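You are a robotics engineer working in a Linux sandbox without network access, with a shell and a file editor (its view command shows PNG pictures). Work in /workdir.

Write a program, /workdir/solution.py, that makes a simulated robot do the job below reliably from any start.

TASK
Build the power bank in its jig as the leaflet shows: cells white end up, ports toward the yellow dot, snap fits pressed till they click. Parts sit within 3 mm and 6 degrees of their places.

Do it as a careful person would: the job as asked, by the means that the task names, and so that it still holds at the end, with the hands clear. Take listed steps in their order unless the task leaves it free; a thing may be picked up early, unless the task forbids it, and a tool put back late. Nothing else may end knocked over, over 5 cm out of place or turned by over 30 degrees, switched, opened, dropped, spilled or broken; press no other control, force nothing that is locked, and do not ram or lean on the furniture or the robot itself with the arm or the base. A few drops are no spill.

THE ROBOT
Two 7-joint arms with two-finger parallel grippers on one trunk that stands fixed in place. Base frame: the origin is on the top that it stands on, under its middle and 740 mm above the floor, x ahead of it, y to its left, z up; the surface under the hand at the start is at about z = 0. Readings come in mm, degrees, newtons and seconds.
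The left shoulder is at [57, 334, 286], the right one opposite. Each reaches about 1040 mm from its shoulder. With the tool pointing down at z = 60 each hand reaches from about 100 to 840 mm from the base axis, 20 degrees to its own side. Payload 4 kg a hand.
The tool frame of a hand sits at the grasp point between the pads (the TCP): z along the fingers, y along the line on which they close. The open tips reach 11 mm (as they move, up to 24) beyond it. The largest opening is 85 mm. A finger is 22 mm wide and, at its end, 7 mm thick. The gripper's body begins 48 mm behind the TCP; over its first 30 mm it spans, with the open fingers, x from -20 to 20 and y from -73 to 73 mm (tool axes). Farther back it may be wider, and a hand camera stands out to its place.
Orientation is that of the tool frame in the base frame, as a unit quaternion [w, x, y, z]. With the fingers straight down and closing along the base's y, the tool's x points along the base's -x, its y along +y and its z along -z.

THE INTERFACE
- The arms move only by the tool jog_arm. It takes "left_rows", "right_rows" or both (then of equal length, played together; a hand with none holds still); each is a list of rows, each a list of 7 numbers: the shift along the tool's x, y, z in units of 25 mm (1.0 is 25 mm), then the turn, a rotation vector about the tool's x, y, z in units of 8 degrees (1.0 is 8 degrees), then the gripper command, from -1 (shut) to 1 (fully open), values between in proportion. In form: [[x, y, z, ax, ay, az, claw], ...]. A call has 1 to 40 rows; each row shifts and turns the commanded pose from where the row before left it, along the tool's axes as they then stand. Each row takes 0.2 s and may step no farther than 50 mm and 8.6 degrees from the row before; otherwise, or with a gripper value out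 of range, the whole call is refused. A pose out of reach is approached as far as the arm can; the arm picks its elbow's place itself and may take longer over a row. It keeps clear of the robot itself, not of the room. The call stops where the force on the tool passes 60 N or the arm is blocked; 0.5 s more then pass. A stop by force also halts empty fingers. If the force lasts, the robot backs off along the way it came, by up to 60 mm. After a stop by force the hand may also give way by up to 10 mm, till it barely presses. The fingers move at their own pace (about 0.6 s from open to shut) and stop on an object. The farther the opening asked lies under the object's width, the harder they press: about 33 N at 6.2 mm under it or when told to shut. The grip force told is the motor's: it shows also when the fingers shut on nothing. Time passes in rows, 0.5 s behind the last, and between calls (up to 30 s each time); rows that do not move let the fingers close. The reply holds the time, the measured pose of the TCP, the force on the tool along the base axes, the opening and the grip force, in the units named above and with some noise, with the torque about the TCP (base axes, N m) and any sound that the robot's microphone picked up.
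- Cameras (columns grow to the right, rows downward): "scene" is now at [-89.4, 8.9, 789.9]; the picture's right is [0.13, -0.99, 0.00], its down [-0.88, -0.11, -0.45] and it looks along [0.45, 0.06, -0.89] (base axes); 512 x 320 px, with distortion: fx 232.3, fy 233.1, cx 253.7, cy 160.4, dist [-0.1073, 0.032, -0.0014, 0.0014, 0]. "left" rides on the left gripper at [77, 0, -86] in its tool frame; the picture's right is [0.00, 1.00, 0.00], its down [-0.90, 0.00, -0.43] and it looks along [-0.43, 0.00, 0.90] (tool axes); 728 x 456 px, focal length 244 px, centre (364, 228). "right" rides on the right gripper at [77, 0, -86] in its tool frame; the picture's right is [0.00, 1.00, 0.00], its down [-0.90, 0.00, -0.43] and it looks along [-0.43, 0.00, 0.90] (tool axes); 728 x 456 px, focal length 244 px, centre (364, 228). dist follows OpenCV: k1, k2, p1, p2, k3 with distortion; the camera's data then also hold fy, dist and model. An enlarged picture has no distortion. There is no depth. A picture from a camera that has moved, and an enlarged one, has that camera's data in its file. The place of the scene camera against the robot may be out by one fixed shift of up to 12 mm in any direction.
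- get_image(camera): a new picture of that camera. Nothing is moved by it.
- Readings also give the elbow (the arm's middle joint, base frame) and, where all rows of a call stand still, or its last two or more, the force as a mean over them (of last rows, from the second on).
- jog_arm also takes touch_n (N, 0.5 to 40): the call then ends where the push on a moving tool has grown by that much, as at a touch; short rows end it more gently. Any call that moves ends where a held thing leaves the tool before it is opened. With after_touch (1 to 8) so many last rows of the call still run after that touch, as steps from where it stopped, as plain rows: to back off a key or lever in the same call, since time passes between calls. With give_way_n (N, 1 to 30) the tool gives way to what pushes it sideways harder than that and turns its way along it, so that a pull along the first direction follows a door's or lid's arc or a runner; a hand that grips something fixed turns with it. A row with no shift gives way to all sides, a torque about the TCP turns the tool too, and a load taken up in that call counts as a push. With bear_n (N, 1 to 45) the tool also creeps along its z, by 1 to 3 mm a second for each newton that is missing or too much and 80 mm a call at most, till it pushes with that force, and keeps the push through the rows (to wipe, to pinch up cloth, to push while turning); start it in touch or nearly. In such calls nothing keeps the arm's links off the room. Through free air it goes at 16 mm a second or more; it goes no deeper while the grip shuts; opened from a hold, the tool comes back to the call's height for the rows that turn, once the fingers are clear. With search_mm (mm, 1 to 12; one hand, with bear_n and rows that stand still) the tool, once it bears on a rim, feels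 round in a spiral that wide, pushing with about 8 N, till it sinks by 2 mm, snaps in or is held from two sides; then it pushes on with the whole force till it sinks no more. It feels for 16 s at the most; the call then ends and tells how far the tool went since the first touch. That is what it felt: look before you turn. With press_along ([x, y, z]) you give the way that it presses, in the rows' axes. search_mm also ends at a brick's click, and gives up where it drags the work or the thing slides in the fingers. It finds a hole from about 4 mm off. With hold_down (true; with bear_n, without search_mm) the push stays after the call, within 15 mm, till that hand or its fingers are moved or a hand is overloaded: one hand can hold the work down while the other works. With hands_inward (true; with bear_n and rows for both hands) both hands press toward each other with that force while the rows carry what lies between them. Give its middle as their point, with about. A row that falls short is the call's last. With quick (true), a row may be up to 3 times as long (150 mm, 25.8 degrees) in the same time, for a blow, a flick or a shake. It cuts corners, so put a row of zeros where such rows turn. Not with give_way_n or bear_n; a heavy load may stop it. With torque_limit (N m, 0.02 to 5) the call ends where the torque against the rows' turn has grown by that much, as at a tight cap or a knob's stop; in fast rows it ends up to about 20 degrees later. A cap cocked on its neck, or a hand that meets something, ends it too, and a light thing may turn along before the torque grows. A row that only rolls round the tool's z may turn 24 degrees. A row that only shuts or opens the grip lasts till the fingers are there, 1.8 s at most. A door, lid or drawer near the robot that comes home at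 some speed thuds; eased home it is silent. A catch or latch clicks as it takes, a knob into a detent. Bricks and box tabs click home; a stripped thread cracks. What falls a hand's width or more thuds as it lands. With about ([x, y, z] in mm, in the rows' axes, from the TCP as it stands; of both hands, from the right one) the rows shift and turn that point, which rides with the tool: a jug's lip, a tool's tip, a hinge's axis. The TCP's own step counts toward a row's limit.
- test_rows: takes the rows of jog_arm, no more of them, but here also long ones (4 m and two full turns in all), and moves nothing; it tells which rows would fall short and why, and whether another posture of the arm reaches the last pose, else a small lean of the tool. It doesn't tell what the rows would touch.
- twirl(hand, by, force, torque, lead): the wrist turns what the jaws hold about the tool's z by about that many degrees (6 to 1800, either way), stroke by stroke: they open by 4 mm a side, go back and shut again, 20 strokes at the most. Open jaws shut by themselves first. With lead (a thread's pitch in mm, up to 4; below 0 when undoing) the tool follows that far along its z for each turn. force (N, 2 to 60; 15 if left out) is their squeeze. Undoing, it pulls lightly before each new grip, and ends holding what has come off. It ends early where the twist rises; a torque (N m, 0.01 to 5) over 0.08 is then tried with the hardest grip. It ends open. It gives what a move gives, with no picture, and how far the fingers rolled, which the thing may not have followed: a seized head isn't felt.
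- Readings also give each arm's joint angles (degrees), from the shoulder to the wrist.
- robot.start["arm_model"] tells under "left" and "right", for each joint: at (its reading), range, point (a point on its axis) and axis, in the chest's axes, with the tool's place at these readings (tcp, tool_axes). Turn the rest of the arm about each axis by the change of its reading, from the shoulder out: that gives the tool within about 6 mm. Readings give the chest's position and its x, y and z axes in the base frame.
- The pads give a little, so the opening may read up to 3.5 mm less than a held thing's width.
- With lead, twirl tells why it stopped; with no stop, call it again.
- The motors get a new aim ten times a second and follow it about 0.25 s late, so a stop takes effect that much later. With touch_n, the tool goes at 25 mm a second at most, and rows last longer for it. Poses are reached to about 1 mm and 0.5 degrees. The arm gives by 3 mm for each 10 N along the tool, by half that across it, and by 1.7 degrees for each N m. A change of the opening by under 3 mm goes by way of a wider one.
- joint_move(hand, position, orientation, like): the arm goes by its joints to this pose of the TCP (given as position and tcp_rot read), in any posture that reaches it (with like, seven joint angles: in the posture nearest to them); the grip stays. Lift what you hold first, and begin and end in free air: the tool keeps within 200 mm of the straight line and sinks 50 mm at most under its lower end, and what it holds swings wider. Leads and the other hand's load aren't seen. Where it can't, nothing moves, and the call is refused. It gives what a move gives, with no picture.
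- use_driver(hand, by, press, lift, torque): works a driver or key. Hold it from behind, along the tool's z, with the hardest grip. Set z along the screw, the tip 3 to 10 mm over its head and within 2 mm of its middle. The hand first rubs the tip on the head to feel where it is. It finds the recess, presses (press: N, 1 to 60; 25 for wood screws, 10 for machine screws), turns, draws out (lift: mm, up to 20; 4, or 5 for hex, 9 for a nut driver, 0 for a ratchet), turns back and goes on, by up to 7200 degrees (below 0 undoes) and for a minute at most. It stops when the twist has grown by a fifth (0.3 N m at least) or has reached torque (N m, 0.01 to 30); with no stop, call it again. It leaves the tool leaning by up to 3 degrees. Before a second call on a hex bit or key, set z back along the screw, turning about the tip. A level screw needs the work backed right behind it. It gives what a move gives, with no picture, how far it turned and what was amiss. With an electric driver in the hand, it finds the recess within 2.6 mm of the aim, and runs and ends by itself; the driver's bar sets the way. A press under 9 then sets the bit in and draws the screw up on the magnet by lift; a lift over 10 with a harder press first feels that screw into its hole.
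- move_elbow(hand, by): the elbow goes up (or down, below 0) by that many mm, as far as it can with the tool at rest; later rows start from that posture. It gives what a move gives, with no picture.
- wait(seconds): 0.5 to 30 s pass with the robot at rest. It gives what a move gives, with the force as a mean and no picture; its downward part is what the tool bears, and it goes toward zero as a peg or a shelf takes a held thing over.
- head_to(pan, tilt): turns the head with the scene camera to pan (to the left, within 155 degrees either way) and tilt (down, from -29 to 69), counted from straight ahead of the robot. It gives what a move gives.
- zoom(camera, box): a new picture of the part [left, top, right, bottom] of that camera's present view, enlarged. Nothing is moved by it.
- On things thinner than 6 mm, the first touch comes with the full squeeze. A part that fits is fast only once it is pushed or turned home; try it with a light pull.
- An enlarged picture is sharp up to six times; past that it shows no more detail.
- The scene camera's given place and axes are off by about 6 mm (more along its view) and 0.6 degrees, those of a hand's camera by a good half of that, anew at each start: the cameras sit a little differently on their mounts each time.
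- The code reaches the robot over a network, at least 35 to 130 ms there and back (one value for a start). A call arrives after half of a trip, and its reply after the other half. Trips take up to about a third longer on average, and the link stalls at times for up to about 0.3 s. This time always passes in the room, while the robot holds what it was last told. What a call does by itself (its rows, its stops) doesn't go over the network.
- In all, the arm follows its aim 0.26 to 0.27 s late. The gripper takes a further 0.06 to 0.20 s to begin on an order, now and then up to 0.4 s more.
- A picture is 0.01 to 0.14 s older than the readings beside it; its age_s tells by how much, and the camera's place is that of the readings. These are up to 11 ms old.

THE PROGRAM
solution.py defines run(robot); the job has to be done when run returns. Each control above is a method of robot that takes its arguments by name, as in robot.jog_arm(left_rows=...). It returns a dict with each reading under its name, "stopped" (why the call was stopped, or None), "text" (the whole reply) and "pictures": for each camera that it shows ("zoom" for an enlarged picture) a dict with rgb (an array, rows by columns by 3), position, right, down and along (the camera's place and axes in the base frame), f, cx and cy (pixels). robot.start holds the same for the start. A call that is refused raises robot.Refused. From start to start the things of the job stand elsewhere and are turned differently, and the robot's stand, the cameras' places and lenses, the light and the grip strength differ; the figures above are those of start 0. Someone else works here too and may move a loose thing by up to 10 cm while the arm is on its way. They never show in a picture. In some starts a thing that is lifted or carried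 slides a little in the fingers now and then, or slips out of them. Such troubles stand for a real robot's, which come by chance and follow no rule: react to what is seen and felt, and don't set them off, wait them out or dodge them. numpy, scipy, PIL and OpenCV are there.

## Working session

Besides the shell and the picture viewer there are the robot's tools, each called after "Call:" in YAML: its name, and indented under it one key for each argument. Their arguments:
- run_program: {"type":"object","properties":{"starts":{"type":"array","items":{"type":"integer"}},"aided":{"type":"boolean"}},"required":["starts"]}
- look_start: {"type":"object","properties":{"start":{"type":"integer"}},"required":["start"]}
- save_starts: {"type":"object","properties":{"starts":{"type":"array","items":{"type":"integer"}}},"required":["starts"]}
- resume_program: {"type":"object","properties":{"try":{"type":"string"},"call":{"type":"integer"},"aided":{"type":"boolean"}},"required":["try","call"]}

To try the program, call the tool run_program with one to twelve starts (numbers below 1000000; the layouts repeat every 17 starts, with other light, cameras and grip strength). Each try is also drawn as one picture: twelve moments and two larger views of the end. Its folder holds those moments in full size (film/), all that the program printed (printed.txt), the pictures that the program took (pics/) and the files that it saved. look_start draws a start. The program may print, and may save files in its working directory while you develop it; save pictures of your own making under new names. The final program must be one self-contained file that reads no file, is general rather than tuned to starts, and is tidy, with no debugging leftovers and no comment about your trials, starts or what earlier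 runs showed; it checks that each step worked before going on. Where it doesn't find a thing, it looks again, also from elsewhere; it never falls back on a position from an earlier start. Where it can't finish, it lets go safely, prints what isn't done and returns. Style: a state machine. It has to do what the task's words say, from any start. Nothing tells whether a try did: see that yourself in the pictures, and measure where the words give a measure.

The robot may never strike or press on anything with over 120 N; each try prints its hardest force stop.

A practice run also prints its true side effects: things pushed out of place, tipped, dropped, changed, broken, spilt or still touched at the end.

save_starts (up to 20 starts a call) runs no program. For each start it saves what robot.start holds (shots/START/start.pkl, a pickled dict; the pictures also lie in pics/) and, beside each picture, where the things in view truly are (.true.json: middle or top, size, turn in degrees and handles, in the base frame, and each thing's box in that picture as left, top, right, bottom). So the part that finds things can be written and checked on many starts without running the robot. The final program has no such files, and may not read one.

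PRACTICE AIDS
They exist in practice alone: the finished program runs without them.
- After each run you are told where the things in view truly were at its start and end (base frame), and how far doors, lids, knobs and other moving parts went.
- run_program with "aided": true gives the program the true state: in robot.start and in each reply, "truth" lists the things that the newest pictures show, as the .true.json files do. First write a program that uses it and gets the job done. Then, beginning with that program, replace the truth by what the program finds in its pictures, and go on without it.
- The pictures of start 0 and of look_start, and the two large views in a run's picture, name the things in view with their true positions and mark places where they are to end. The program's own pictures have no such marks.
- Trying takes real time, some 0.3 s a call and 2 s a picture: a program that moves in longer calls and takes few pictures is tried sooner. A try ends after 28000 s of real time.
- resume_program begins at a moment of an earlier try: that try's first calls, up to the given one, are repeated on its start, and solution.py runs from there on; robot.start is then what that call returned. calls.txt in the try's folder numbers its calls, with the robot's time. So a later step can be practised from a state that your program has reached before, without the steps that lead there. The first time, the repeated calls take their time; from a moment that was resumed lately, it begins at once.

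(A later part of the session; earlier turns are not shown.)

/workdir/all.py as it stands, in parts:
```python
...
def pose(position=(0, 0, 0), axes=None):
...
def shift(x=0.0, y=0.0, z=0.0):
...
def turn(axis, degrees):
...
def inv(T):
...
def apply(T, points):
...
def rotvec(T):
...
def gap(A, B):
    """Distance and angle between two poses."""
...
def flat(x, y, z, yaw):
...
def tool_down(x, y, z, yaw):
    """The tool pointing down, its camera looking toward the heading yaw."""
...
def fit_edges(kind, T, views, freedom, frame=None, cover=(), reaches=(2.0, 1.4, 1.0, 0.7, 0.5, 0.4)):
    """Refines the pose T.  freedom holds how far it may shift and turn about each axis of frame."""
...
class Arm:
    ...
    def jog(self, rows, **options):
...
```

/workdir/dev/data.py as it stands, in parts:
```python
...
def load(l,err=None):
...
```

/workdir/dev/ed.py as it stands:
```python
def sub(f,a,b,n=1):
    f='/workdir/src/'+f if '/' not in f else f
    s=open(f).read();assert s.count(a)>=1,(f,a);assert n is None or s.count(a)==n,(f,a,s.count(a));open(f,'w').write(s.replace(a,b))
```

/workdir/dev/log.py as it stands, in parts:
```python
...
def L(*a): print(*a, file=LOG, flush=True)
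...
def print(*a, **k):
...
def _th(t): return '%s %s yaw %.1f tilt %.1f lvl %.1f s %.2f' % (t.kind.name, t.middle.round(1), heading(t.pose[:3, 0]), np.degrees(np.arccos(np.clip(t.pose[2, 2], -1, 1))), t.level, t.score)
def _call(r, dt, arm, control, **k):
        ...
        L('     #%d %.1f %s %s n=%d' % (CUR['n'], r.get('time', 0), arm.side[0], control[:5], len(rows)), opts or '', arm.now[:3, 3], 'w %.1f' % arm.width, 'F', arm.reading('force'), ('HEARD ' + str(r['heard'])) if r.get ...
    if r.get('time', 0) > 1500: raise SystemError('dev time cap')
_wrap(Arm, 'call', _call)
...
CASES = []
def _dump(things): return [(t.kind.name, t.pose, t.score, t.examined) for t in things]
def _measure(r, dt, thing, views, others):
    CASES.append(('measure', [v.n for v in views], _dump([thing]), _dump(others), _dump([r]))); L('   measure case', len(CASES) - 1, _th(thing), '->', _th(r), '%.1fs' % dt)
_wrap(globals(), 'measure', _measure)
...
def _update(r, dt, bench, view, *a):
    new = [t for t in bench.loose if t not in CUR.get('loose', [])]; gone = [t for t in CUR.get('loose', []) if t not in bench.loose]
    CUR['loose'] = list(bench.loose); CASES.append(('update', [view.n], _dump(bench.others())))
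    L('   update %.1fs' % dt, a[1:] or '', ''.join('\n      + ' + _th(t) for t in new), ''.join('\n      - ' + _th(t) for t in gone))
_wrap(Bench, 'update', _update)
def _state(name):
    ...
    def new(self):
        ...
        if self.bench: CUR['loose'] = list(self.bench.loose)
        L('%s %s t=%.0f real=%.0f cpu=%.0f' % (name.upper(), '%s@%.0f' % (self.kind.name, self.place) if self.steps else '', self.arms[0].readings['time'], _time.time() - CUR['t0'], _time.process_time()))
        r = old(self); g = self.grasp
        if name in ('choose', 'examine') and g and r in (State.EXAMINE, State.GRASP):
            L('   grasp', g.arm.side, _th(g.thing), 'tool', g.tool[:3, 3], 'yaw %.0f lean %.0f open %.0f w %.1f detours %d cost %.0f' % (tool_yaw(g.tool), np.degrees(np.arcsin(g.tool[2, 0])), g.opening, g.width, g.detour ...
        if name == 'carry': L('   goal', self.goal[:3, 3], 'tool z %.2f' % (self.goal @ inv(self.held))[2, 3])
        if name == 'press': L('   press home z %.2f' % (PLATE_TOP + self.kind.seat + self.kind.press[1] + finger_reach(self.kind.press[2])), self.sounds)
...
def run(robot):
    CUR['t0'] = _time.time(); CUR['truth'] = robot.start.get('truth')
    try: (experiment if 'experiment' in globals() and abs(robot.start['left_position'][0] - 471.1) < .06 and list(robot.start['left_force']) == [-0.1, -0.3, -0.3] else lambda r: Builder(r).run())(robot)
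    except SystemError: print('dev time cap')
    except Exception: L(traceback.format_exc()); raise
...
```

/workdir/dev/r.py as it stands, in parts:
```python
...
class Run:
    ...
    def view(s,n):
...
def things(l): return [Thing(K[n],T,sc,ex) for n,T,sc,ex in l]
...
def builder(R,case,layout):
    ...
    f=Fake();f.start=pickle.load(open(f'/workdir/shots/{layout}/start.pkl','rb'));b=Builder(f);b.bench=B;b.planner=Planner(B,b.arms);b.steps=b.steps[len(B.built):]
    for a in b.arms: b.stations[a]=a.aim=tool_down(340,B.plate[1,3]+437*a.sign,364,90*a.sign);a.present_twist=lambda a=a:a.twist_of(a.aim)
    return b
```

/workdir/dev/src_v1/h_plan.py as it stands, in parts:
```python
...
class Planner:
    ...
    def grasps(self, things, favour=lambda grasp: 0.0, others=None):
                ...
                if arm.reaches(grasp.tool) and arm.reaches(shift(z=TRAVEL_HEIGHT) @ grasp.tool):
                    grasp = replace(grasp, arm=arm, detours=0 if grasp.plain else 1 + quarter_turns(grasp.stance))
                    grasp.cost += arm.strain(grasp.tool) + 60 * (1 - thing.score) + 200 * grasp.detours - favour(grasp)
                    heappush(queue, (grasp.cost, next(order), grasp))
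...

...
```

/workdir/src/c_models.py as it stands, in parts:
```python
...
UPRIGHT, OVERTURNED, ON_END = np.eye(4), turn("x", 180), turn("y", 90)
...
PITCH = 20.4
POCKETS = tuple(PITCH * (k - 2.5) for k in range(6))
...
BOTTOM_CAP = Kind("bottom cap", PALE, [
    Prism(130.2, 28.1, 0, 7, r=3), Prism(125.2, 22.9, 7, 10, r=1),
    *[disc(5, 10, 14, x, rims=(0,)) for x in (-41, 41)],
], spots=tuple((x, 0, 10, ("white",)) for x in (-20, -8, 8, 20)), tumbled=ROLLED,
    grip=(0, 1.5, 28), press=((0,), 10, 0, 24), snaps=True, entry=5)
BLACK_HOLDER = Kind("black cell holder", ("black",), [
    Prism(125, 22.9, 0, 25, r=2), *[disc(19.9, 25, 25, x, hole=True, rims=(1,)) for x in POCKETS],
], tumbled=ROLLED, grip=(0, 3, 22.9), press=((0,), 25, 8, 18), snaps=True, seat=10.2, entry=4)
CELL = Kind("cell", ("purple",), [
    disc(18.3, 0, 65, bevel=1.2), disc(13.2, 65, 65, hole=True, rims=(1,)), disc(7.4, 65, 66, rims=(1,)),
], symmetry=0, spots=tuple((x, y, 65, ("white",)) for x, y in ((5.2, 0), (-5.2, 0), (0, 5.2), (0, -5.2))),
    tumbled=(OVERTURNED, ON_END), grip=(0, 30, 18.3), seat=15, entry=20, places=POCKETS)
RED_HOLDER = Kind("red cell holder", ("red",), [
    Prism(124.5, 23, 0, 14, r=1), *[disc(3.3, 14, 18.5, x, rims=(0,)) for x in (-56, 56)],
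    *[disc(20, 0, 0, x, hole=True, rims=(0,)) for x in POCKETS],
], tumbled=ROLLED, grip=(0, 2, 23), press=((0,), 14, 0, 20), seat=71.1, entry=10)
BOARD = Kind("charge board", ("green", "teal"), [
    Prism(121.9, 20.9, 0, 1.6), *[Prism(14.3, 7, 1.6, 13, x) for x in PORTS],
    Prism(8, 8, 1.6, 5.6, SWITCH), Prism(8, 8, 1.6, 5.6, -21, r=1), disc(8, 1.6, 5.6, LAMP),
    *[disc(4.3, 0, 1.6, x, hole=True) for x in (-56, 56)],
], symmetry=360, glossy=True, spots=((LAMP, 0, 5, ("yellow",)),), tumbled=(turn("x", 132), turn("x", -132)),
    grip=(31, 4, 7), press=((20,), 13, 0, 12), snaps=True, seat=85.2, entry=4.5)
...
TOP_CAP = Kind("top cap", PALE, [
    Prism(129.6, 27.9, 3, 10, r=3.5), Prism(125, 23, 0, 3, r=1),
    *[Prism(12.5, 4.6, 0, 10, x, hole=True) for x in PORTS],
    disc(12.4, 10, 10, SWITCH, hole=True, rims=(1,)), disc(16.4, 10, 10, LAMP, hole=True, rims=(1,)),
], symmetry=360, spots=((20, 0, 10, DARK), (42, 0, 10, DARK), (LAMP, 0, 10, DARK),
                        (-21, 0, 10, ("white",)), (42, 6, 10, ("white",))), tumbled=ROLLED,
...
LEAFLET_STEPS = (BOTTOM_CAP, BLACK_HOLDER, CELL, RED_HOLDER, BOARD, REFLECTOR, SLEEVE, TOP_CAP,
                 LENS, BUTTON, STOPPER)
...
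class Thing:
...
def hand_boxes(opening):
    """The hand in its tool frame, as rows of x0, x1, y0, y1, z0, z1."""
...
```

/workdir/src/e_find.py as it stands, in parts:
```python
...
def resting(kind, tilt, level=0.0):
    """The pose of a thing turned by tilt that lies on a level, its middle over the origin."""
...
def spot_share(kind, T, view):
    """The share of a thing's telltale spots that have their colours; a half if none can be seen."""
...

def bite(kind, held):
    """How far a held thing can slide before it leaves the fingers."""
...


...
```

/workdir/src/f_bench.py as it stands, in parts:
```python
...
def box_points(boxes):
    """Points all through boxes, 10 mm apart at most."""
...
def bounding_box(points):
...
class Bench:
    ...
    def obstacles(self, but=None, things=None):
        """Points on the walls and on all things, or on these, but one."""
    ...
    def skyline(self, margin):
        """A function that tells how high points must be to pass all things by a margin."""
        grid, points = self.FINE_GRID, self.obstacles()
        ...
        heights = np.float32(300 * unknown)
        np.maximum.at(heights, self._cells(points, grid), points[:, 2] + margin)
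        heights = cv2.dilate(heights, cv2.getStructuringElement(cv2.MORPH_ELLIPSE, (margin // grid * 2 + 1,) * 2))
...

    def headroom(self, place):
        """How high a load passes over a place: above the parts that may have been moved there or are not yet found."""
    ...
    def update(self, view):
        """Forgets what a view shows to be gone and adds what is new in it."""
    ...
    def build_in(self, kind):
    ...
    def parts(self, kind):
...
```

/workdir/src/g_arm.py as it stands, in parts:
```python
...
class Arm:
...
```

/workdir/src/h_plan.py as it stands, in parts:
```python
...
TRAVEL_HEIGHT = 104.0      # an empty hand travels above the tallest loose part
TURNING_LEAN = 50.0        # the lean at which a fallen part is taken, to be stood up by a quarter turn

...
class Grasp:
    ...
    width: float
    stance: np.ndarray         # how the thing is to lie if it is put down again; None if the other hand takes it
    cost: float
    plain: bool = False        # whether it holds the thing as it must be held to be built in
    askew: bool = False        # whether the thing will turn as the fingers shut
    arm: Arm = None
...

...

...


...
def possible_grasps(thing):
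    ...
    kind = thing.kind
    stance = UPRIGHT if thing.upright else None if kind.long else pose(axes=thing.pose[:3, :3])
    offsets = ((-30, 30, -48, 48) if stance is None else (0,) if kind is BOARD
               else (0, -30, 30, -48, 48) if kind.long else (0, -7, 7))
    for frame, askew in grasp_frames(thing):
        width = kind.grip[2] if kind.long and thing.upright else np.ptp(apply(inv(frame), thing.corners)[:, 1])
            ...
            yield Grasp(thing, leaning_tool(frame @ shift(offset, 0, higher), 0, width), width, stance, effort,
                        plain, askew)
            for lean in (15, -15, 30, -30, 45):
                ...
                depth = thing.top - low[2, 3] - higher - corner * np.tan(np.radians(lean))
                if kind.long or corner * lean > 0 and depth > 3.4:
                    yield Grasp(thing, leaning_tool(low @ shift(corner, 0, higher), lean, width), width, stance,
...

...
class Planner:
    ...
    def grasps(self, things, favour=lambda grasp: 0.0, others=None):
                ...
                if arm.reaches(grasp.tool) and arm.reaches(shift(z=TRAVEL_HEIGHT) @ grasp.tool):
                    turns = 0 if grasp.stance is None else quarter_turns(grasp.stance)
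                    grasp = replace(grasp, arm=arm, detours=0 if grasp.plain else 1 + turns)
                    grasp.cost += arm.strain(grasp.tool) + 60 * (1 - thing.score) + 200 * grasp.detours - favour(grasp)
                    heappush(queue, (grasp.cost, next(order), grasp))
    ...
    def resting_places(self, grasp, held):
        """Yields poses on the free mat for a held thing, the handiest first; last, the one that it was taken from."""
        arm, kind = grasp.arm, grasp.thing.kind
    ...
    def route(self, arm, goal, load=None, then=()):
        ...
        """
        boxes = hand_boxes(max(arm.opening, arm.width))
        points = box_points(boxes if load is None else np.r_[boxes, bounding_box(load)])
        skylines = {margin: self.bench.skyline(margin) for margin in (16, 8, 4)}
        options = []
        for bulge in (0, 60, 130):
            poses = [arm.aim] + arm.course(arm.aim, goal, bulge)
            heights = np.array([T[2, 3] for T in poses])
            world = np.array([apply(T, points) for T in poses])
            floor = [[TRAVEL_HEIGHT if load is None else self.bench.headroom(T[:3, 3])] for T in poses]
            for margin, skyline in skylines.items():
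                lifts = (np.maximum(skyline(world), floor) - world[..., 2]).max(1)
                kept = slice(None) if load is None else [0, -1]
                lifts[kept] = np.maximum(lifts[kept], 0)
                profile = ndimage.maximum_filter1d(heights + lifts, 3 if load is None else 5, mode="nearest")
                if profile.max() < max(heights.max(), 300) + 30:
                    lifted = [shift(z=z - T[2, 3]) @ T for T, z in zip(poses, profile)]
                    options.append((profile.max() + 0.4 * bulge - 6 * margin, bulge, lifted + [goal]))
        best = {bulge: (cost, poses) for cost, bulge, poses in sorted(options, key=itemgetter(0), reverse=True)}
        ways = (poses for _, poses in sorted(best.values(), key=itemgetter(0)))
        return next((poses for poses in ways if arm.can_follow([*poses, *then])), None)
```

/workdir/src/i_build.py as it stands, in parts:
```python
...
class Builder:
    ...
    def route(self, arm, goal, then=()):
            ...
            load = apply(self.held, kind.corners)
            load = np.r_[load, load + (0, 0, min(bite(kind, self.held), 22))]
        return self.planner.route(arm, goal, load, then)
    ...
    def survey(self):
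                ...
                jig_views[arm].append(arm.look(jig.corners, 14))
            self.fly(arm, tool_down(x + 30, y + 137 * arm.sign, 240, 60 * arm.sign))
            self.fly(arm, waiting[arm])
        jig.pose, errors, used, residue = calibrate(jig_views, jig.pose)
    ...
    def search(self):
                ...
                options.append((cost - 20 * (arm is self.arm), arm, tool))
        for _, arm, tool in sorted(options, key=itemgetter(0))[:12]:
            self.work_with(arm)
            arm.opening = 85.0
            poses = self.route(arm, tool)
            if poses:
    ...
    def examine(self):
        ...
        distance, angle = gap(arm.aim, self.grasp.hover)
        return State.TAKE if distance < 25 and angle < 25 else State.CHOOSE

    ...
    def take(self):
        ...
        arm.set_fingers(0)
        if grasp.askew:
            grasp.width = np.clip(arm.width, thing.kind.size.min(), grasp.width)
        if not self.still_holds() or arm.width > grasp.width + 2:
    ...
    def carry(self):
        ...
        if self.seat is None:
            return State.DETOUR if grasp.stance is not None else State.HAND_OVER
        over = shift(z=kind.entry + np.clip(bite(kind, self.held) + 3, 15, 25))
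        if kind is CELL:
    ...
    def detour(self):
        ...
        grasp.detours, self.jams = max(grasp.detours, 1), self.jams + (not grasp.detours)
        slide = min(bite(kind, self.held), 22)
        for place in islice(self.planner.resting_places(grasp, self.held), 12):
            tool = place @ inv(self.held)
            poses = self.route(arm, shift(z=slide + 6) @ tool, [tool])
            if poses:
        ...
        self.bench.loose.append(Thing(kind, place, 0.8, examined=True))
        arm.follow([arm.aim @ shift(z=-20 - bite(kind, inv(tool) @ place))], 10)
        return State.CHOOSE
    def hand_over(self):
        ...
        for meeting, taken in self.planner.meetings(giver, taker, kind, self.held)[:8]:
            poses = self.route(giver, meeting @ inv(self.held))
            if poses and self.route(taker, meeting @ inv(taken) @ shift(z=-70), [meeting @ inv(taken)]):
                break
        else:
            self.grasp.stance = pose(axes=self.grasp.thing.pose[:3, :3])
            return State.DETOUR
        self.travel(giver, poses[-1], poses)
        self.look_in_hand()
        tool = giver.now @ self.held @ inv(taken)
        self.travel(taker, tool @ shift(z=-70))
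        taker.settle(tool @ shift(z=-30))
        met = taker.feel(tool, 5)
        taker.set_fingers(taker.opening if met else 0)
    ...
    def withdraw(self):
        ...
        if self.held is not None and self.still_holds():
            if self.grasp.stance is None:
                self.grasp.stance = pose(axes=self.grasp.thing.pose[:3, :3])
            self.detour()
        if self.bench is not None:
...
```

```bash
cd /workdir && cat > dev/x.py <<'EOF'
from ed import sub
f='h_plan.py'
sub(f,"# how the thing is to lie if it is put down again; None if the other hand takes it","# how the thing is to lie if it is put down again")
sub(f,'''    stance = UPRIGHT if thing.upright else None if kind.long else pose(axes=thing.pose[:3, :3])
    offsets = ((-30, 30, -48, 48) if stance is None else (0,) if kind is BOARD
               else (0, -30, 30, -48, 48) if kind.long else (0, -7, 7))
''','''    stance = pose(axes=thing.pose[:3, :3]) if quarter_turns(thing.pose) else UPRIGHT
    rolled = kind.long and stance is not UPRIGHT      # it is held by one end, to leave the other to the other hand
    offsets = ((-30, 30, -48, 48) if rolled else (0,) if kind is BOARD
               else (0, -30, 30, -48, 48) if kind.long else (0, -7, 7))
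''')
sub(f,'''                if kind.long or corner * lean > 0 and depth > 3.4:''','''                if corner * lean > 0 and (kind.long or depth > 3.4) or kind.long and not rolled:''')
sub(f,'''                    turns = 0 if grasp.stance is None else quarter_turns(grasp.stance)
                    grasp = replace(grasp, arm=arm, detours=0 if grasp.plain else 1 + turns)
''','''                    grasp = replace(grasp, arm=arm, detours=0 if grasp.plain else 1 + quarter_turns(grasp.stance))
''')
sub(f,'''the handiest first; last, the one that it was taken from."""''','''first the handiest from which it takes fewer detours."""''')
s=open('/workdir/src/'+f).read()
a=s.index('        boxes = hand_boxes(max(arm.opening, arm.width))')
s=s[:a]+'''        boxes = hand_boxes(max(arm.opening, arm.width))
        if room_for(goal, boxes, self.bench.obstacles()) < 3:
            return None
        points = box_points(boxes if load is None else np.r_[boxes, bounding_box(load)])
        skylines, ways = [self.bench.skyline(margin) for margin in (16, 4)], []
        for bulge in (0, 60, 130):
            poses = [arm.aim] + arm.course(arm.aim, goal, bulge)
            heights = np.array([T[2, 3] for T in poses])
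            world = np.array([apply(T, points) for T in poses])
            floor = [[TRAVEL_HEIGHT if load is None else self.bench.headroom(T[:3, 3])] for T in poses]
            wide, narrow = ((np.maximum(skyline(world), floor) - world[..., 2]).max(1) for skyline in skylines)
            tight = wide > narrow + 130
            lifts = np.where(tight, narrow, wide)
            lifts[0] *= lifts[0] < 250      # close by a wall, the hand may still leave
            kept = slice(None) if load is None else [0, -1]
            lifts[kept] = np.maximum(lifts[kept], 0)
            profile = ndimage.maximum_filter1d(heights + lifts, 3 if load is None else 5, mode="nearest")
            if profile.max() < max(heights.max(), 300) + 30:
                ways.append((profile.max() + 0.4 * bulge + 20 * tight.sum(),
                             [shift(z=z - T[2, 3]) @ T for T, z in zip(poses, profile)] + [goal]))
        return next((poses for _, poses in sorted(ways, key=itemgetter(0)) if arm.can_follow([*poses, *then])), None)
'''
open('/workdir/src/'+f,'w').write(s)
f='f_bench.py'
sub(f,'"""A function that tells how high points must be to pass all things by a margin."""','"""A function that tells how high points must be to pass over all that is within a margin of them."""')
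sub(f,'points[:, 2] + margin)','points[:, 2] + 14)')
f='i_build.py'
sub(f,'''State.DETOUR if grasp.stance is not None else State.HAND_OVER''','''State.HAND_OVER if kind.long and quarter_turns(grasp.stance) else State.DETOUR''')
sub(f,'''            if self.grasp.stance is None:
                self.grasp.stance = pose(axes=self.grasp.thing.pose[:3, :3])
''','')
sub(f,'''            poses = self.route(giver, meeting @ inv(self.held))
            if poses and self.route(taker, meeting @ inv(taken) @ shift(z=-70), [meeting @ inv(taken)]):
                break
        else:
            self.grasp.stance = pose(axes=self.grasp.thing.pose[:3, :3])
            return State.DETOUR
        self.travel(giver, poses[-1], poses)
        self.look_in_hand()
        tool = giver.now @ self.held @ inv(taken)
        self.travel(taker, tool @ shift(z=-70))
''','''            poses = self.route(giver, meeting @ inv(self.held))
            if poses:
                self.travel(giver, poses[-1], poses)
                self.look_in_hand()
                tool = giver.now @ self.held @ inv(taken)
                poses = self.route(taker, tool @ shift(z=-70), [tool])
                if poses:
                    break
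        else:
            return State.DETOUR
        self.travel(taker, poses[-1], poses)
''')
sub(f,'''            self.fly(arm, tool_down(x + 30, y + 137 * arm.sign, 240, 60 * arm.sign))
''','')
sub(f,'''        slide = min(bite(kind, self.held), 22)
''','''        depth = bite(kind, self.held)
''')
sub(f,'shift(z=slide + 6) @ tool, [tool])','shift(z=min(depth, LONGEST_SLIDE) + 6) @ tool, [tool])')
sub(f,'shift(z=-20 - bite(kind, inv(tool) @ place))','shift(z=-20 - depth)')
sub(f,'min(bite(kind, self.held), 22))]','min(bite(kind, self.held), LONGEST_SLIDE))]')
sub(f,'np.clip(bite(kind, self.held) + 3, 15, 25))','np.clip(bite(kind, self.held), 12, LONGEST_SLIDE) + 3)')
sub(f,'''        for _, arm, tool in sorted(options, key=itemgetter(0))[:12]:
            self.work_with(arm)
            arm.opening = 85.0
''','''        for _, arm, tool in sorted(options, key=itemgetter(0))[:12]:
            self.work_with(arm)
''')
sub('h_plan.py','''TURNING_LEAN = 50.0 ''','''LONGEST_SLIDE = 22.0       # room is left for a load to slide so far in the fingers
TURNING_LEAN = 50.0 ''')
sub('e_find.py','''def bite(kind, held):''','''def shows_seated(thing, view, built):
    """Whether a view shows a thing just where it should be among the built ones, the right way up."""
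    cover = [(other.kind.solids, other.pose) for other in built]
    fit = fit_edges(thing.kind, thing.pose, [view], (1.5, 1.5, 0, 0, 0, 0), cover=cover)
    return fit.support > 0.55 and gap(fit.pose, thing.pose)[0] < 2.5 and spot_share(thing.kind, fit.pose, view) > 0.55


def bite(kind, held):''')
EOF
timeout 60 python3 dev/x.py
cat > dev/x.py <<'EOF'
from r import *
for f in sorted(glob.glob('/workdir/runs/019_start[34]*/data.pkl')):
    name=f.split('/')[-2];R=Run(name)
    jig=things([c for c in R.C if c[0]=='update'][0][2])[0];plate=jig.pose@shift(z=12)
    ins=[n for n,d in enumerate(R.V) if d['state']=='inspect' and d['w']<30][:6]
    for k,n in enumerate(ins):
        v=R.view(n);j=np.argmin([np.linalg.norm(apply(plate,(p,0,0))[:2]-v.tool[:2,3]) for p in POCKETS])
        built=[Thing(BLACK_HOLDER,plate@shift(z=10.2))]+[Thing(CELL,plate@shift(p,0,15)) for p in POCKETS[:j]];out=[]
        for T in (plate@shift(POCKETS[j],0,15),plate@shift(POCKETS[j],0,35),plate@shift(POCKETS[j]+PITCH,0,15)):
            fit=fit_edges(CELL,T,[v],(1.5,1.5,0,0,0,0),cover=[(o.kind.solids,o.pose) for o in built]);out.append('%.2f %.1f %.2f'%(fit.support,gap(fit.pose,T)[0],spot_share(CELL,fit.pose,v)))
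        print(name,n,j,*out,sep=' | ')
EOF
timeout 500 python3 dev/x.py
```

```text
019_start35 | 26 | 0 | 0.99 0.3 1.00 | 0.76 0.5 0.20 | 0.60 1.8 0.00
019_start35 | 30 | 1 | 0.99 0.8 1.00 | 0.75 0.5 0.15 | 0.57 2.4 0.00
019_start35 | 34 | 2 | 0.99 0.0 1.00 | 0.73 0.2 0.15 | 0.55 1.3 0.00
019_start35 | 39 | 3 | 0.29 1.8 1.00 | 0.41 2.1 1.00 | 0.39 1.4 0.95
019_start35 | 43 | 4 | 0.86 1.1 0.80 | 0.63 0.4 0.80 | 0.76 0.7 0.00
019_start35 | 47 | 5 | 0.84 1.4 0.35 | 0.74 0.6 0.05 | 0.73 0.5 0.00
019_start36 | 23 | 0 | 1.00 0.3 1.00 | 0.52 1.1 0.15 | 0.51 0.5 0.00
019_start36 | 27 | 1 | 1.00 0.2 1.00 | 0.69 0.4 0.35 | 0.50 1.1 0.00
019_start36 | 31 | 2 | 0.99 0.3 1.00 | 0.73 1.3 0.10 | 0.59 1.6 0.00
019_start36 | 35 | 3 | 0.99 0.4 1.00 | 0.77 0.4 0.15 | 0.50 1.8 0.00
019_start36 | 39 | 4 | 0.99 0.5 1.00 | 0.49 0.9 0.15 | 0.30 1.3 0.00
019_start37 | 23 | 0 | 0.99 0.6 1.00 | 0.61 1.0 0.25 | 0.52 1.0 0.00
019_start37 | 27 | 1 | 1.00 0.7 1.00 | 0.72 1.0 0.40 | 0.51 1.2 0.00
019_start37 | 31 | 2 | 0.99 0.3 1.00 | 0.74 0.2 0.15 | 0.48 1.6 0.00
019_start37 | 35 | 3 | 1.00 1.0 1.00 | 0.75 0.6 0.15 | 0.52 2.2 0.00
019_start37 | 39 | 4 | 1.00 0.3 1.00 | 0.55 1.0 0.25 | 0.33 0.8 0.00
019_start37 | 43 | 5 | 1.00 0.4 1.00 | 0.41 0.5 0.15 | 0.32 0.6 0.00
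019_start38 | 23 | 0 | 0.99 0.5 1.00 | 0.78 1.1 0.15 | 0.60 2.1 0.00
019_start38 | 27 | 1 | 0.98 0.4 1.00 | 0.74 0.2 0.15 | 0.59 2.2 0.00
019_start38 | 31 | 2 | 1.00 0.2 1.00 | 0.76 0.2 0.15 | 0.54 2.0 0.00
019_start38 | 35 | 3 | 0.99 0.4 1.00 | 0.77 0.4 0.15 | 0.53 1.6 0.00
019_start38 | 39 | 4 | 1.00 0.6 1.00 | 0.49 1.2 0.15 | 0.32 1.0 0.00
019_start38 | 43 | 5 | 0.99 0.1 1.00 | 0.43 0.1 0.15 | 0.22 0.8 0.00
019_start39 | 23 | 0 | 1.00 0.5 1.00 | 0.51 1.0 0.15 | 0.50 0.7 0.00
019_start39 | 27 | 1 | 0.99 0.1 1.00 | 0.71 0.6 0.35 | 0.62 1.2 0.00
019_start39 | 31 | 2 | 1.00 0.6 1.00 | 0.72 0.4 0.25 | 0.59 1.1 0.00
019_start39 | 35 | 3 | 1.00 0.2 1.00 | 0.78 0.4 0.20 | 0.67 2.0 0.00
019_start39 | 39 | 4 | 1.00 0.9 1.00 | 0.60 1.0 0.20 | 0.27 1.3 0.00
019_start39 | 43 | 5 | 1.00 0.1 1.00 | 0.44 0.2 0.20 | 0.31 0.1 0.00
019_start40 | 23 | 0 | 0.99 0.5 1.00 | 0.73 0.5 0.10 | 0.51 1.5 0.00
019_start40 | 27 | 1 | 1.00 0.7 1.00 | 0.73 1.5 0.00 | 0.51 1.8 0.00
019_start40 | 31 | 2 | 1.00 0.6 1.00 | 0.74 1.1 0.00 | 0.49 1.2 0.00
019_start40 | 35 | 3 | 1.00 0.3 1.00 | 0.80 0.3 0.10 | 0.53 1.7 0.00
019_start40 | 39 | 4 | 0.99 0.5 0.95 | 0.48 1.0 0.15 | 0.35 0.8 0.00
019_start40 | 43 | 5 | 1.00 0.3 0.90 | 0.41 0.6 0.15 | 0.30 0.6 0.00
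019_start41 | 23 | 0 | 0.99 0.4 1.00 | 0.57 0.8 0.15 | 0.52 0.5 0.15
019_start41 | 27 | 1 | 0.99 0.3 1.00 | 0.67 0.8 0.40 | 0.58 0.7 0.00
019_start41 | 31 | 2 | 0.99 0.5 1.00 | 0.78 0.9 0.35 | 0.55 0.5 0.00
019_start41 | 35 | 3 | 0.99 0.4 1.00 | 0.74 0.4 0.25 | 0.53 0.6 0.00
019_start41 | 39 | 4 | 0.99 0.5 1.00 | 0.71 1.6 0.35 | 0.52 0.6 0.00
019_start41 | 43 | 5 | 0.98 0.6 1.00 | 0.42 0.4 0.15 | 0.23 1.2 0.00
```

```bash
cd /workdir && sed -i 's/return fit.support > 0.55 and gap(fit.pose, thing.pose)\[0\] < 2.5 and spot_share(thing.kind, fit.pose, view) > 0.55/return fit.support > 0.85 and gap(fit.pose, thing.pose)[0] < 2.5 and spot_share(thing.kind, fit.pose, view) > 0.75/' src/e_find.py && cat > dev/x.py <<'EOF'
from r import *
for l in range(17):
    s=pickle.load(open(f'/workdir/shots/{l}/start.pkl','rb'));print(l,s['left_position'],s['right_position'])
for n in (35,41): print(n,Run('019_start%d'%n).V[0]['tcp'])
EOF
timeout 100 python3 dev/x.py; head -c 600 runs/019_start41/calls.txt; python3 - <<'EOF'
import pickle
V,C=pickle.load(open('/workdir/runs/019_start41/data.pkl','rb'))
print(V[-1]['truth'][:3])
EOF
```

```text
0 [471.1, 271.3, 337.2] [442.2, -126.0, 294.5]
1 [445.6, 311.3, 259.4] [374.8, -32.7, 324.9]
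2 [457.3, 293.6, 268.1] [371.2, -61.2, 307.5]
3 [457.4, 526.1, 336.2] [376.1, 5.4, 253.1]
4 [534.6, 97.2, 246.6] [467.9, -276.5, 342.0]
5 [550.6, 440.2, 250.5] [447.3, -107.0, 289.6]
6 [447.5, 106.6, 316.2] [471.6, -379.9, 249.3]
7 [445.9, 111.7, 278.3] [472.2, -269.0, 295.2]
8 [497.0, 219.2, 247.1] [499.8, -213.8, 245.1]
9 [416.8, 587.6, 340.0] [376.4, 2.0, 317.6]
10 [542.7, -24.4, 316.4] [515.8, -466.3, 283.3]
11 [371.6, -57.3, 269.8] [352.0, -515.9, 342.2]
12 [479.4, 368.6, 271.7] [441.3, -129.2, 274.7]
13 [382.6, 255.3, 346.0] [439.3, -135.7, 283.9]
14 [539.3, 67.2, 293.0] [435.0, -412.5, 320.4]
15 [457.9, 355.0, 275.6] [451.1, -88.4, 312.9]
16 [432.4, 156.5, 269.3] [432.7, -155.3, 338.7]
35 [523.9 362.7 267.2]
41 [441.6 127.1 323.4]
1 9.0 s jog_arm
2 10.0 s wait
3 10.1 s zoom
4 14.7 s jog_arm
5 15.8 s wait
6 15.8 s zoom
7 19.8 s jog_arm
8 20.8 s wait
9 20.9 s zoom
10 22.5 s jog_arm
11 23.6 s wait
12 23.7 s zoom
13 27.1 s jog_arm
14 28.2 s wait
15 28.3 s zoom
16 32.3 s jog_arm
17 33.4 s wait
18 33.5 s zoom
19 37.1 s jog_arm
20 39.0 s move_elbow
21 40.1 s wait
22 40.1 s zoom
23 41.4 s jog_arm
24 46.0 s jog_arm
25 48.7 s jog_arm
26 49.8 s wait
27 49.9 s zoom
28 51.6 s jog_arm
29 52.6 s wait
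30 52.7 s zoom
31 56.4 s jog_arm
32 59.0 s move_elbow
33 60.0 s wait
34 60.1 s zoom
35 63.4 s jog_arm
36 64.4 s wait
37 64.5 s zoom
38 6[{'name': 'purple cell', 'centre': [380.0, -19.0, 60.0], 'size': [18.0, 18.0, 66.0], 'yaw': 109.0, 'tilt': 0, 'foot_top_z': [27.0, 93.0]}, {'name': 'purple cell', 'centre': [380.0, -40.0, 60.0], 'size': [18.0, 18.0, 66.0], 'yaw': 72.0, 'tilt': 0, 'foot_top_z': [27.0, 93.0]}, {'name': 'purple cell', 'centre': [380.0, -80.0, 60.0], 'size': [18.0, 18.0, 66.0], 'yaw': -139.0, 'tilt': 0, 'foot_top_z': [27.0, 93.0]}]
```

Call:
save_starts:
  starts: [42,44,45,46,47,48,49,50]

```text
shots/42: start.pkl, pics/000_scene.true.json, pics/000_right.true.json, pics/000_left.true.json
shots/44: start.pkl, pics/000_scene.true.json, pics/000_right.true.json, pics/000_left.true.json
shots/45: start.pkl, pics/000_scene.true.json, pics/000_right.true.json, pics/000_left.true.json
shots/46: start.pkl, pics/000_scene.true.json, pics/000_right.true.json, pics/000_left.true.json
shots/47: start.pkl, pics/000_scene.true.json, pics/000_right.true.json, pics/000_left.true.json
shots/48: start.pkl, pics/000_scene.true.json, pics/000_right.true.json, pics/000_left.true.json
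shots/49: start.pkl, pics/000_scene.true.json, pics/000_right.true.json, pics/000_left.true.json
shots/50: start.pkl, pics/000_scene.true.json, pics/000_right.true.json, pics/000_left.true.json
```

```bash
cd /workdir && cat > dev/x.py <<'EOF'
from ed import sub
f='/workdir/dev/log.py'
sub(f,"def _measure(r, dt, thing, views, others):","def _measure(r, dt, thing, views, others, fallen=False):")
sub(f,"_dump([r]))); L('   measure case', len(CASES) - 1, _th(thing), '->', _th(r), '%.1fs' % dt)","_dump([r]), fallen)); L('   measure case', len(CASES) - 1, _th(thing), '->', _th(r), '%.1fs' % dt, _true(r))")
sub(f,"def _measure(","""def _true(r):
    tr = sorted([t for t in CUR.get('truth') or [] if r.kind.name.split()[-2 if r.kind.name[-3:] in ('cap', 'der') else -1] in t['name'] and r.kind.name.split()[-1] in t['name']], key=lambda t: np.linalg.norm(t['centre'] - r.middle))[:1]
    return ''.join('TRUE %s yaw %s tilt %s' % (t['centre'], t.get('yaw'), t.get('tilt')) for t in tr)
def _measure(""")
sub(f,"'%s@%.0f' % (self.kind.name, self.place) if self.steps else ''","'%s@%d' % (self.kind.name, len(self.steps)) if self.steps else ''")
sub(f,"State.GRASP","State.TAKE")
sub(f,"if name == 'carry': L('   goal', self.goal[:3, 3], 'tool z %.2f' % (self.goal @ inv(self.held))[2, 3])","if name == 'carry' and self.seat is not None: L('   goal', self.seat[:3, 3], 'tool z %.2f' % (self.seat @ inv(self.held))[2, 3])")
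sub(f,"r.get('time', 0) > 1500","r.get('time', 0) > CUR.get('cap', 1500)")
sub(f,"''.join('\\n      + ' + _th(t) for t in new)","''.join('\\n      + ' + _th(t) + (' ' + _true(t) if t.kind in bench.fallen else '') for t in new)")
sub(f,"CASES.append(('update', [view.n], _dump(bench.others())))","CASES.append(('update', [view.n], _dump(bench.others()), len(bench.built), [k.name for k in bench.fallen]))")
s=open(f).read()
a=s.index("    try: (experiment");b=s.index("    except SystemError")
s=s[:a]+"    if 'prepare' in globals(): prepare(robot)\n    try: Builder(robot).run()\n"+s[b:]
open(f,'w').write(s)
f='/workdir/dev/r.py'
sub(f,"for a in b.arms: b.stations[a]=a.aim=tool_down(340,B.plate[1,3]+437*a.sign,364,90*a.sign);","for a in b.arms: a.aim=b.planner.station(a);")
EOF
timeout 60 python3 dev/x.py
cat > dev/drop.py <<'EOF'

PLAN = {}
def prepare(robot):
    PLAN.update({k: list(v) for k, v in PLANS.get(tuple(robot.start['left_position']), {}).items()}); CUR['cap'] = PLAN.pop('cap', [1900])[0]
    if PLAN.pop('red40', None): RED_HOLDER.press = ((0,), 14, 0, 40)
    L('PLAN', PLAN)
_travel = Builder.travel
def _drop_travel(self, arm, goal, poses=None):
    if CUR['state'] != 'carry' or self.held is None or not PLAN.get(self.grasp.thing.kind.name): return _travel(self, arm, goal, poses)
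    kind = self.grasp.thing.kind; mode = PLAN[kind.name].pop(0)
    if mode is None: return _travel(self, arm, goal, poses)
    L('DEV DROP', kind.name, mode); wide = float(np.clip((self.grasp.width + 14) / 42.5 - 1, -1, 1))
    if isinstance(mode, float):
        rows = arm.rows(poses); k = int(mode * len(rows))
        arm.jog((rows[:k] + [r[:6] + [wide] for r in rows[k:k + 2]] + [[0] * 6 + [wide]] * 3)[:40])
    else:
        axis, deg, z = mode; self.seat = None
        for place in islice(self.planner.resting_places(replace(self.grasp, detours=2), self.held), 40):
            tool = place @ inv(self.held) @ turn(axis, deg); tool[:3, 3] = (*place[:2, 3], z)
            way = arm.reaches(tool) and off_the_mat(tool, 40) and self.route(arm, tool)
            if way: break
        else: return _travel(self, arm, goal, poses)
        _travel(self, arm, tool, way); arm.jog([[0] * 6 + [.5]] * 5)
    arm.lose_aim(); arm.opening = self.grasp.width + 14; arm.rise(25); arm.set_fingers(0)
    raise Trouble('DEV drop')
Builder.travel = _drop_travel
EOF
cat > dev/plans.py <<'EOF'
import pickle,sys
def write(P):
    out={tuple(pickle.load(open(f'/workdir/shots/{s}/start.pkl','rb'))['left_position']):p for s,p in P.items()}
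    open('/workdir/dev/plan.py','w').write('\nPLANS = '+repr(out)+'\n')
EOF
cat > dev/x.py <<'EOF'
from r import *
import time
R=Run('019_start41');case=[i for i,c in enumerate(R.C) if c[0]=='update'][3]
b=builder(R,case,7);P=b.planner;B=b.bench
print([P.station(a)[:3,3] for a in b.arms])
for kind in LEAFLET_STEPS:
  for _ in kind.places:
    t=time.time();g=next(b.grasps_of(B.parts(kind)),None)
    if g is None: print('none',kind.name);B.build_in(b.steps.pop(0));continue
    t1=time.time();arm=b.arm=g.arm;arm.opening=g.opening;lk=P.lookout(g);w=b.route(arm,lk);t2=time.time()
    arm.aim=shift(z=14)@g.tool;b.grasp=g;b.held=g.held;B.loose.remove(g.thing);arm.opening=0;arm.readings[arm.side+'_gripper_width']=g.width
    seat=P.seat_for(arm,kind,g.held,g.width)
    if seat is not None:
        tool=shift(z=kind.entry+15)@seat@inv(g.held);w2=b.route(arm,tool);arm.aim=tool
    print(kind.name,arm.side,'cost %.0f det %d'%(g.cost,g.detours),'%.1f %.1f'%(t1-t,t2-t1),[int(T[2,3]) for T in w],'\n      ',seat is not None and [int(apply(T@g.held,kind.corners)[:,2].min()) for T in w2])
    b.held=None;B.build_in(b.steps.pop(0))
b=builder(R,case,7);P=b.planner;B=b.bench
for kind in (BOTTOM_CAP,BLACK_HOLDER,RED_HOLDER,BOARD,TOP_CAP):
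    for tilt in kind.tumbled:
        th=Thing(kind,flat(300,-440,0,30)@resting(kind,tilt),1,True);g=next(P.grasps([th]),None)
        if g is None: print('none',kind.name);continue
        o=[a for a in b.arms if a is not g.arm][0];t=time.time();m=P.meetings(g.arm,o,kind,g.held)
        print(kind.name,rotvec(tilt).round(),g.arm.side,'w %.1f'%g.width,len(m),'%.1fs'%(time.time()-t),*[(T[:3,3].round(),T[:3,2].round(1),T[:3,0].round(1),round(a.twist_of(T))) for a,T in ((g.arm,m[0][0]@inv(g.held)),(o,m[0][0]@inv(m[0][1])))] if m else '')
EOF
timeout 500 python3 dev/x.py
```

```text
[array([451.02, 403.66, 340.  ]), array([ 363.52, -590.92,  340.  ])]
bottom cap right cost 50 det 0 0.1 0.2 [340, 340, 332, 324, 317, 309, 302, 294, 286, 279, 271, 264, 256, 249, 241, 233, 226, 218, 211, 203, 196, 188, 180, 173, 165, 158, 150, 142, 135, 127] 
       [90, 90, 90, 90, 90, 90, 90, 116, 116, 116, 116, 116, 32]
black cell holder right cost 14 det 0 0.1 0.2 [127, 127, 127, 127, 127, 127, 127, 127, 127, 127, 127, 127, 127, 128, 133, 139, 139, 139] 
       [59, 59, 59, 59, 100, 100, 126, 126, 126, 126, 126, 126, 126, 126, 126, 126, 126, 126, 41]
cell right cost -7 det 0 2.2 0.1 [127, 127, 135, 157, 180, 180, 180] 
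       [126, 126, 126, 126, 126, 126, 62]
cell right cost 13 det 0 1.9 0.1 [130, 130, 137, 144, 151, 159, 166, 173, 180, 180, 180] 
       [100, 100, 100, 126, 126, 126, 126, 129, 129, 129, 62]
cell right cost 18 det 0 1.2 0.1 [130, 132, 140, 148, 156, 164, 172, 180, 180, 180] 
       [100, 100, 126, 126, 126, 126, 129, 129, 129, 62]
cell left cost 19 det 0 1.0 0.1 [340, 340, 327, 315, 303, 290, 278, 266, 254, 241, 229, 217, 204, 192, 180] 
       [100, 100, 100, 100, 100, 100, 100, 126, 126, 126, 129, 129, 129, 62]
cell left cost 1 det 0 0.8 0.1 [130, 134, 143, 152, 162, 171, 180, 180, 180] 
       [99, 100, 126, 125, 125, 129, 129, 129, 62]
cell left cost 10 det 0 0.3 0.1 [130, 130, 133, 139, 145, 151, 157, 162, 168, 174, 180, 180, 180] 
       [100, 100, 100, 100, 100, 100, 100, 126, 129, 129, 129, 61]
red cell holder left cost -6 det 0 0.1 0.1 [130, 130, 130, 130, 130, 129, 127, 127, 127, 128, 130, 131, 132, 132, 132] 
       [47, 47, 47, 77, 122, 123, 123, 123, 123, 123, 123, 123, 123, 108]
charge board left cost 71 det 0 0.0 0.1 [135, 139, 139, 139, 139, 135, 132, 131, 131, 130, 130, 130, 129, 129, 128, 128, 128, 128, 127] 
       [37, 37, 37, 37, 37, 37, 37, 113, 113, 113, 120, 120, 124, 124, 124, 124, 124, 124, 116]
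torch reflector left cost 514 det 2 0.3 0.1 [149, 149, 149, 135, 131, 130, 130, 130, 130, 130, 129, 129, 93] 
       False
sleeve right cost 14 det 0 0.1 0.1 [146, 146, 154, 167, 180, 193, 205, 205, 205] 
       [126, 134, 146, 146, 146, 146, 146, 125]
top cap right cost -12 det 0 0.0 0.1 [204, 204, 198, 191, 184, 177, 171, 164, 157, 150, 144, 137, 130, 123] 
       [34, 34, 34, 34, 63, 121, 131, 131, 131, 131, 131, 131, 126]
torch lens right cost 7 det 0 0.1 0.1 [155, 155, 155, 155, 155, 144, 142, 140, 137, 135, 133, 131, 128, 127, 124] 
       [32, 32, 32, 32, 32, 32, 32, 136, 136, 136, 136, 136, 133]
button right cost 27 det 0 0.5 0.1 [162, 162, 160, 156, 139, 131, 124] 
       [136, 141, 141, 141, 141, 141, 141, 133]
dust stopper right cost 33 det 0 0.2 0.1 [162, 162, 161, 161, 145, 139, 134, 128] 
       [35, 35, 139, 143, 143, 143, 143, 143, 143, 143, 133]
dust stopper left cost 49 det 0 0.1 0.1 [129, 130, 130, 130, 130, 130, 130, 129, 128] 
       [35, 35, 57, 67, 89, 125, 143, 147, 147, 147, 133]
bottom cap [180.   0.   0.] right w 28.1 28 0.0s (array([455., -17., 316.]), array([ 0.,  1., -0.]), array([-0.5,  0. ,  0.9]), 128) (array([485.,  15., 264.]), array([-0., -1., -0.]), array([-0.5, -0. ,  0.9]), 127)
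bottom cap [90.  0.  0.] right w 14.0 23 0.0s (array([322.,  -8., 320.]), array([-0.6,  0.7, -0.4]), array([-0.5, -0. ,  0.9]), 92) (array([354.,  11., 269.]), array([-0.6, -0.7, -0.4]), array([-0.5, -0. ,  0.9]), 88)
bottom cap [-90.  -0.  -0.] right w 14.0 22 0.1s (array([500.,  -8., 298.]), array([-0. ,  0.7, -0.7]), array([1., 0., 0.]), 216) (array([440.,  11., 301.]), array([-0. , -0.7, -0.7]), array([ 1., -0.,  0.]), 220)
black cell holder [180.   0.   0.] right w 22.9 28 0.1s (array([455., -12., 316.]), array([ 0.,  1., -0.]), array([-0.5,  0. ,  0.9]), 129) (array([485.,  10., 264.]), array([-0., -1., -0.]), array([-0.5, -0. ,  0.9]), 127)
black cell holder [90.  0.  0.] right w 25.0 23 0.1s (array([323.,  -9., 321.]), array([-0.6,  0.7, -0.4]), array([-0.5, -0. ,  0.9]), 92) (array([351.,   7., 268.]), array([-0.6, -0.7, -0.4]), array([-0.5, -0. ,  0.9]), 89)
black cell holder [-90.  -0.  -0.] right w 25.0 22 0.1s (array([500.,  -9., 299.]), array([-0. ,  0.7, -0.7]), array([1., 0., 0.]), 216) (array([440.,   7., 297.]), array([-0. , -0.7, -0.7]), array([ 1., -0.,  0.]), 221)
red cell holder [180.   0.   0.] right w 23.0 28 0.1s (array([455., -16., 316.]), array([ 0.,  1., -0.]), array([-0.5,  0. ,  0.9]), 129) (array([485.,  13., 264.]), array([-0., -1., -0.]), array([-0.5, -0. ,  0.9]), 127)
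red cell holder [90.  0.  0.] right w 18.5 23 0.1s (array([323., -10., 321.]), array([-0.6,  0.7, -0.4]), array([-0.5, -0. ,  0.9]), 92) (array([353.,   9., 269.]), array([-0.6, -0.7, -0.4]), array([-0.5, -0. ,  0.9]), 89)
red cell holder [-90.  -0.  -0.] right w 18.5 22 0.1s (array([500., -10., 300.]), array([-0. ,  0.7, -0.7]), array([1., 0., 0.]), 216) (array([440.,   9., 299.]), array([-0. , -0.7, -0.7]), array([ 1., -0.,  0.]), 220)
charge board [132.   0.   0.] right w 19.0 18 0.1s (array([407., -16., 320.]), array([-0.4,  0.9, -0. ]), array([-0.,  0.,  1.]), 108) (array([407.,  15., 260.]), array([-0.4, -0.9, -0. ]), array([-0., -0.,  1.]), 108)
charge board [-132.   -0.   -0.] right w 19.0 21 0.1s (array([407., -16., 260.]), array([-0.4,  0.9,  0. ]), array([ 0.,  0., -1.]), 288) (array([407.,  15., 320.]), array([-0.4, -0.9, -0. ]), array([-0., -0.,  1.]), 108)
top cap [180.   0.   0.] right w 27.9 28 0.1s (array([455., -19., 316.]), array([ 0.,  1., -0.]), array([-0.5,  0. ,  0.9]), 128) (array([485.,  17., 264.]), array([-0., -1., -0.]), array([-0.5, -0. ,  0.9]), 127)
top cap [90.  0.  0.] right w 10.0 23 0.1s (array([322.,  -8., 320.]), array([-0.6,  0.7, -0.4]), array([-0.5, -0. ,  0.9]), 92) (array([356.,  12., 270.]), array([-0.6, -0.7, -0.4]), array([-0.5, -0. ,  0.9]), 88)
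top cap [-90.  -0.  -0.] right w 10.0 22 0.1s (array([500.,  -8., 298.]), array([-0. ,  0.7, -0.7]), array([1., 0., 0.]), 216) (array([440.,  12., 302.]), array([-0. , -0.7, -0.7]), array([ 1., -0.,  0.]), 220)
```

```bash
cd /workdir && cat > dev/x.py <<'EOF'
from ed import sub
f='h_plan.py'
sub(f,'''    askew: bool = False        # whether the thing will turn as the fingers shut''','''    rough: bool = False        # whether the thing may turn or shift as the fingers shut''')
sub(f,'plain, askew)','plain, askew or rolled)',2)
sub('i_build.py','''        if grasp.askew:
            grasp.width = np.clip(arm.width, thing.kind.size.min(), grasp.width)''','''        if grasp.rough:
            grasp.width = np.clip(arm.width, 7, grasp.width)''')
from plans import write
write({42:{'red40':[1]},
44:{'torch lens':[.5],'button':[.93],'top cap':[.4]},
45:{'bottom cap':[('x',85,85)],'black cell holder':[('x',85,85)],'cell':[('y',70,70)],'red cell holder':[('x',-85,85)]},
46:{'dust stopper':[.97,None,.4],'button':[.4]},
47:{'charge board':[.5],'torch reflector':[.9],'top cap':[('x',85,85)]},
48:{'torch lens':[('y',80,60)],'button':[('y',80,60)],'dust stopper':[('y',80,60)],'torch reflector':[('y',80,60)]},
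49:{'red cell holder':[.85],'charge board':[('x',85,85)],'top cap':[.9]},
50:{'bottom cap':[.8],'cell':[.6],'torch reflector':[.4],'torch lens':[1.0],'dust stopper':[.8]}})
EOF
timeout 60 python3 dev/x.py && dev/build.sh dev/log.py dev/drop.py dev/plan.py && python3 -m pyflakes solution.py 2>/dev/null | head
```

```text
(no output)
```

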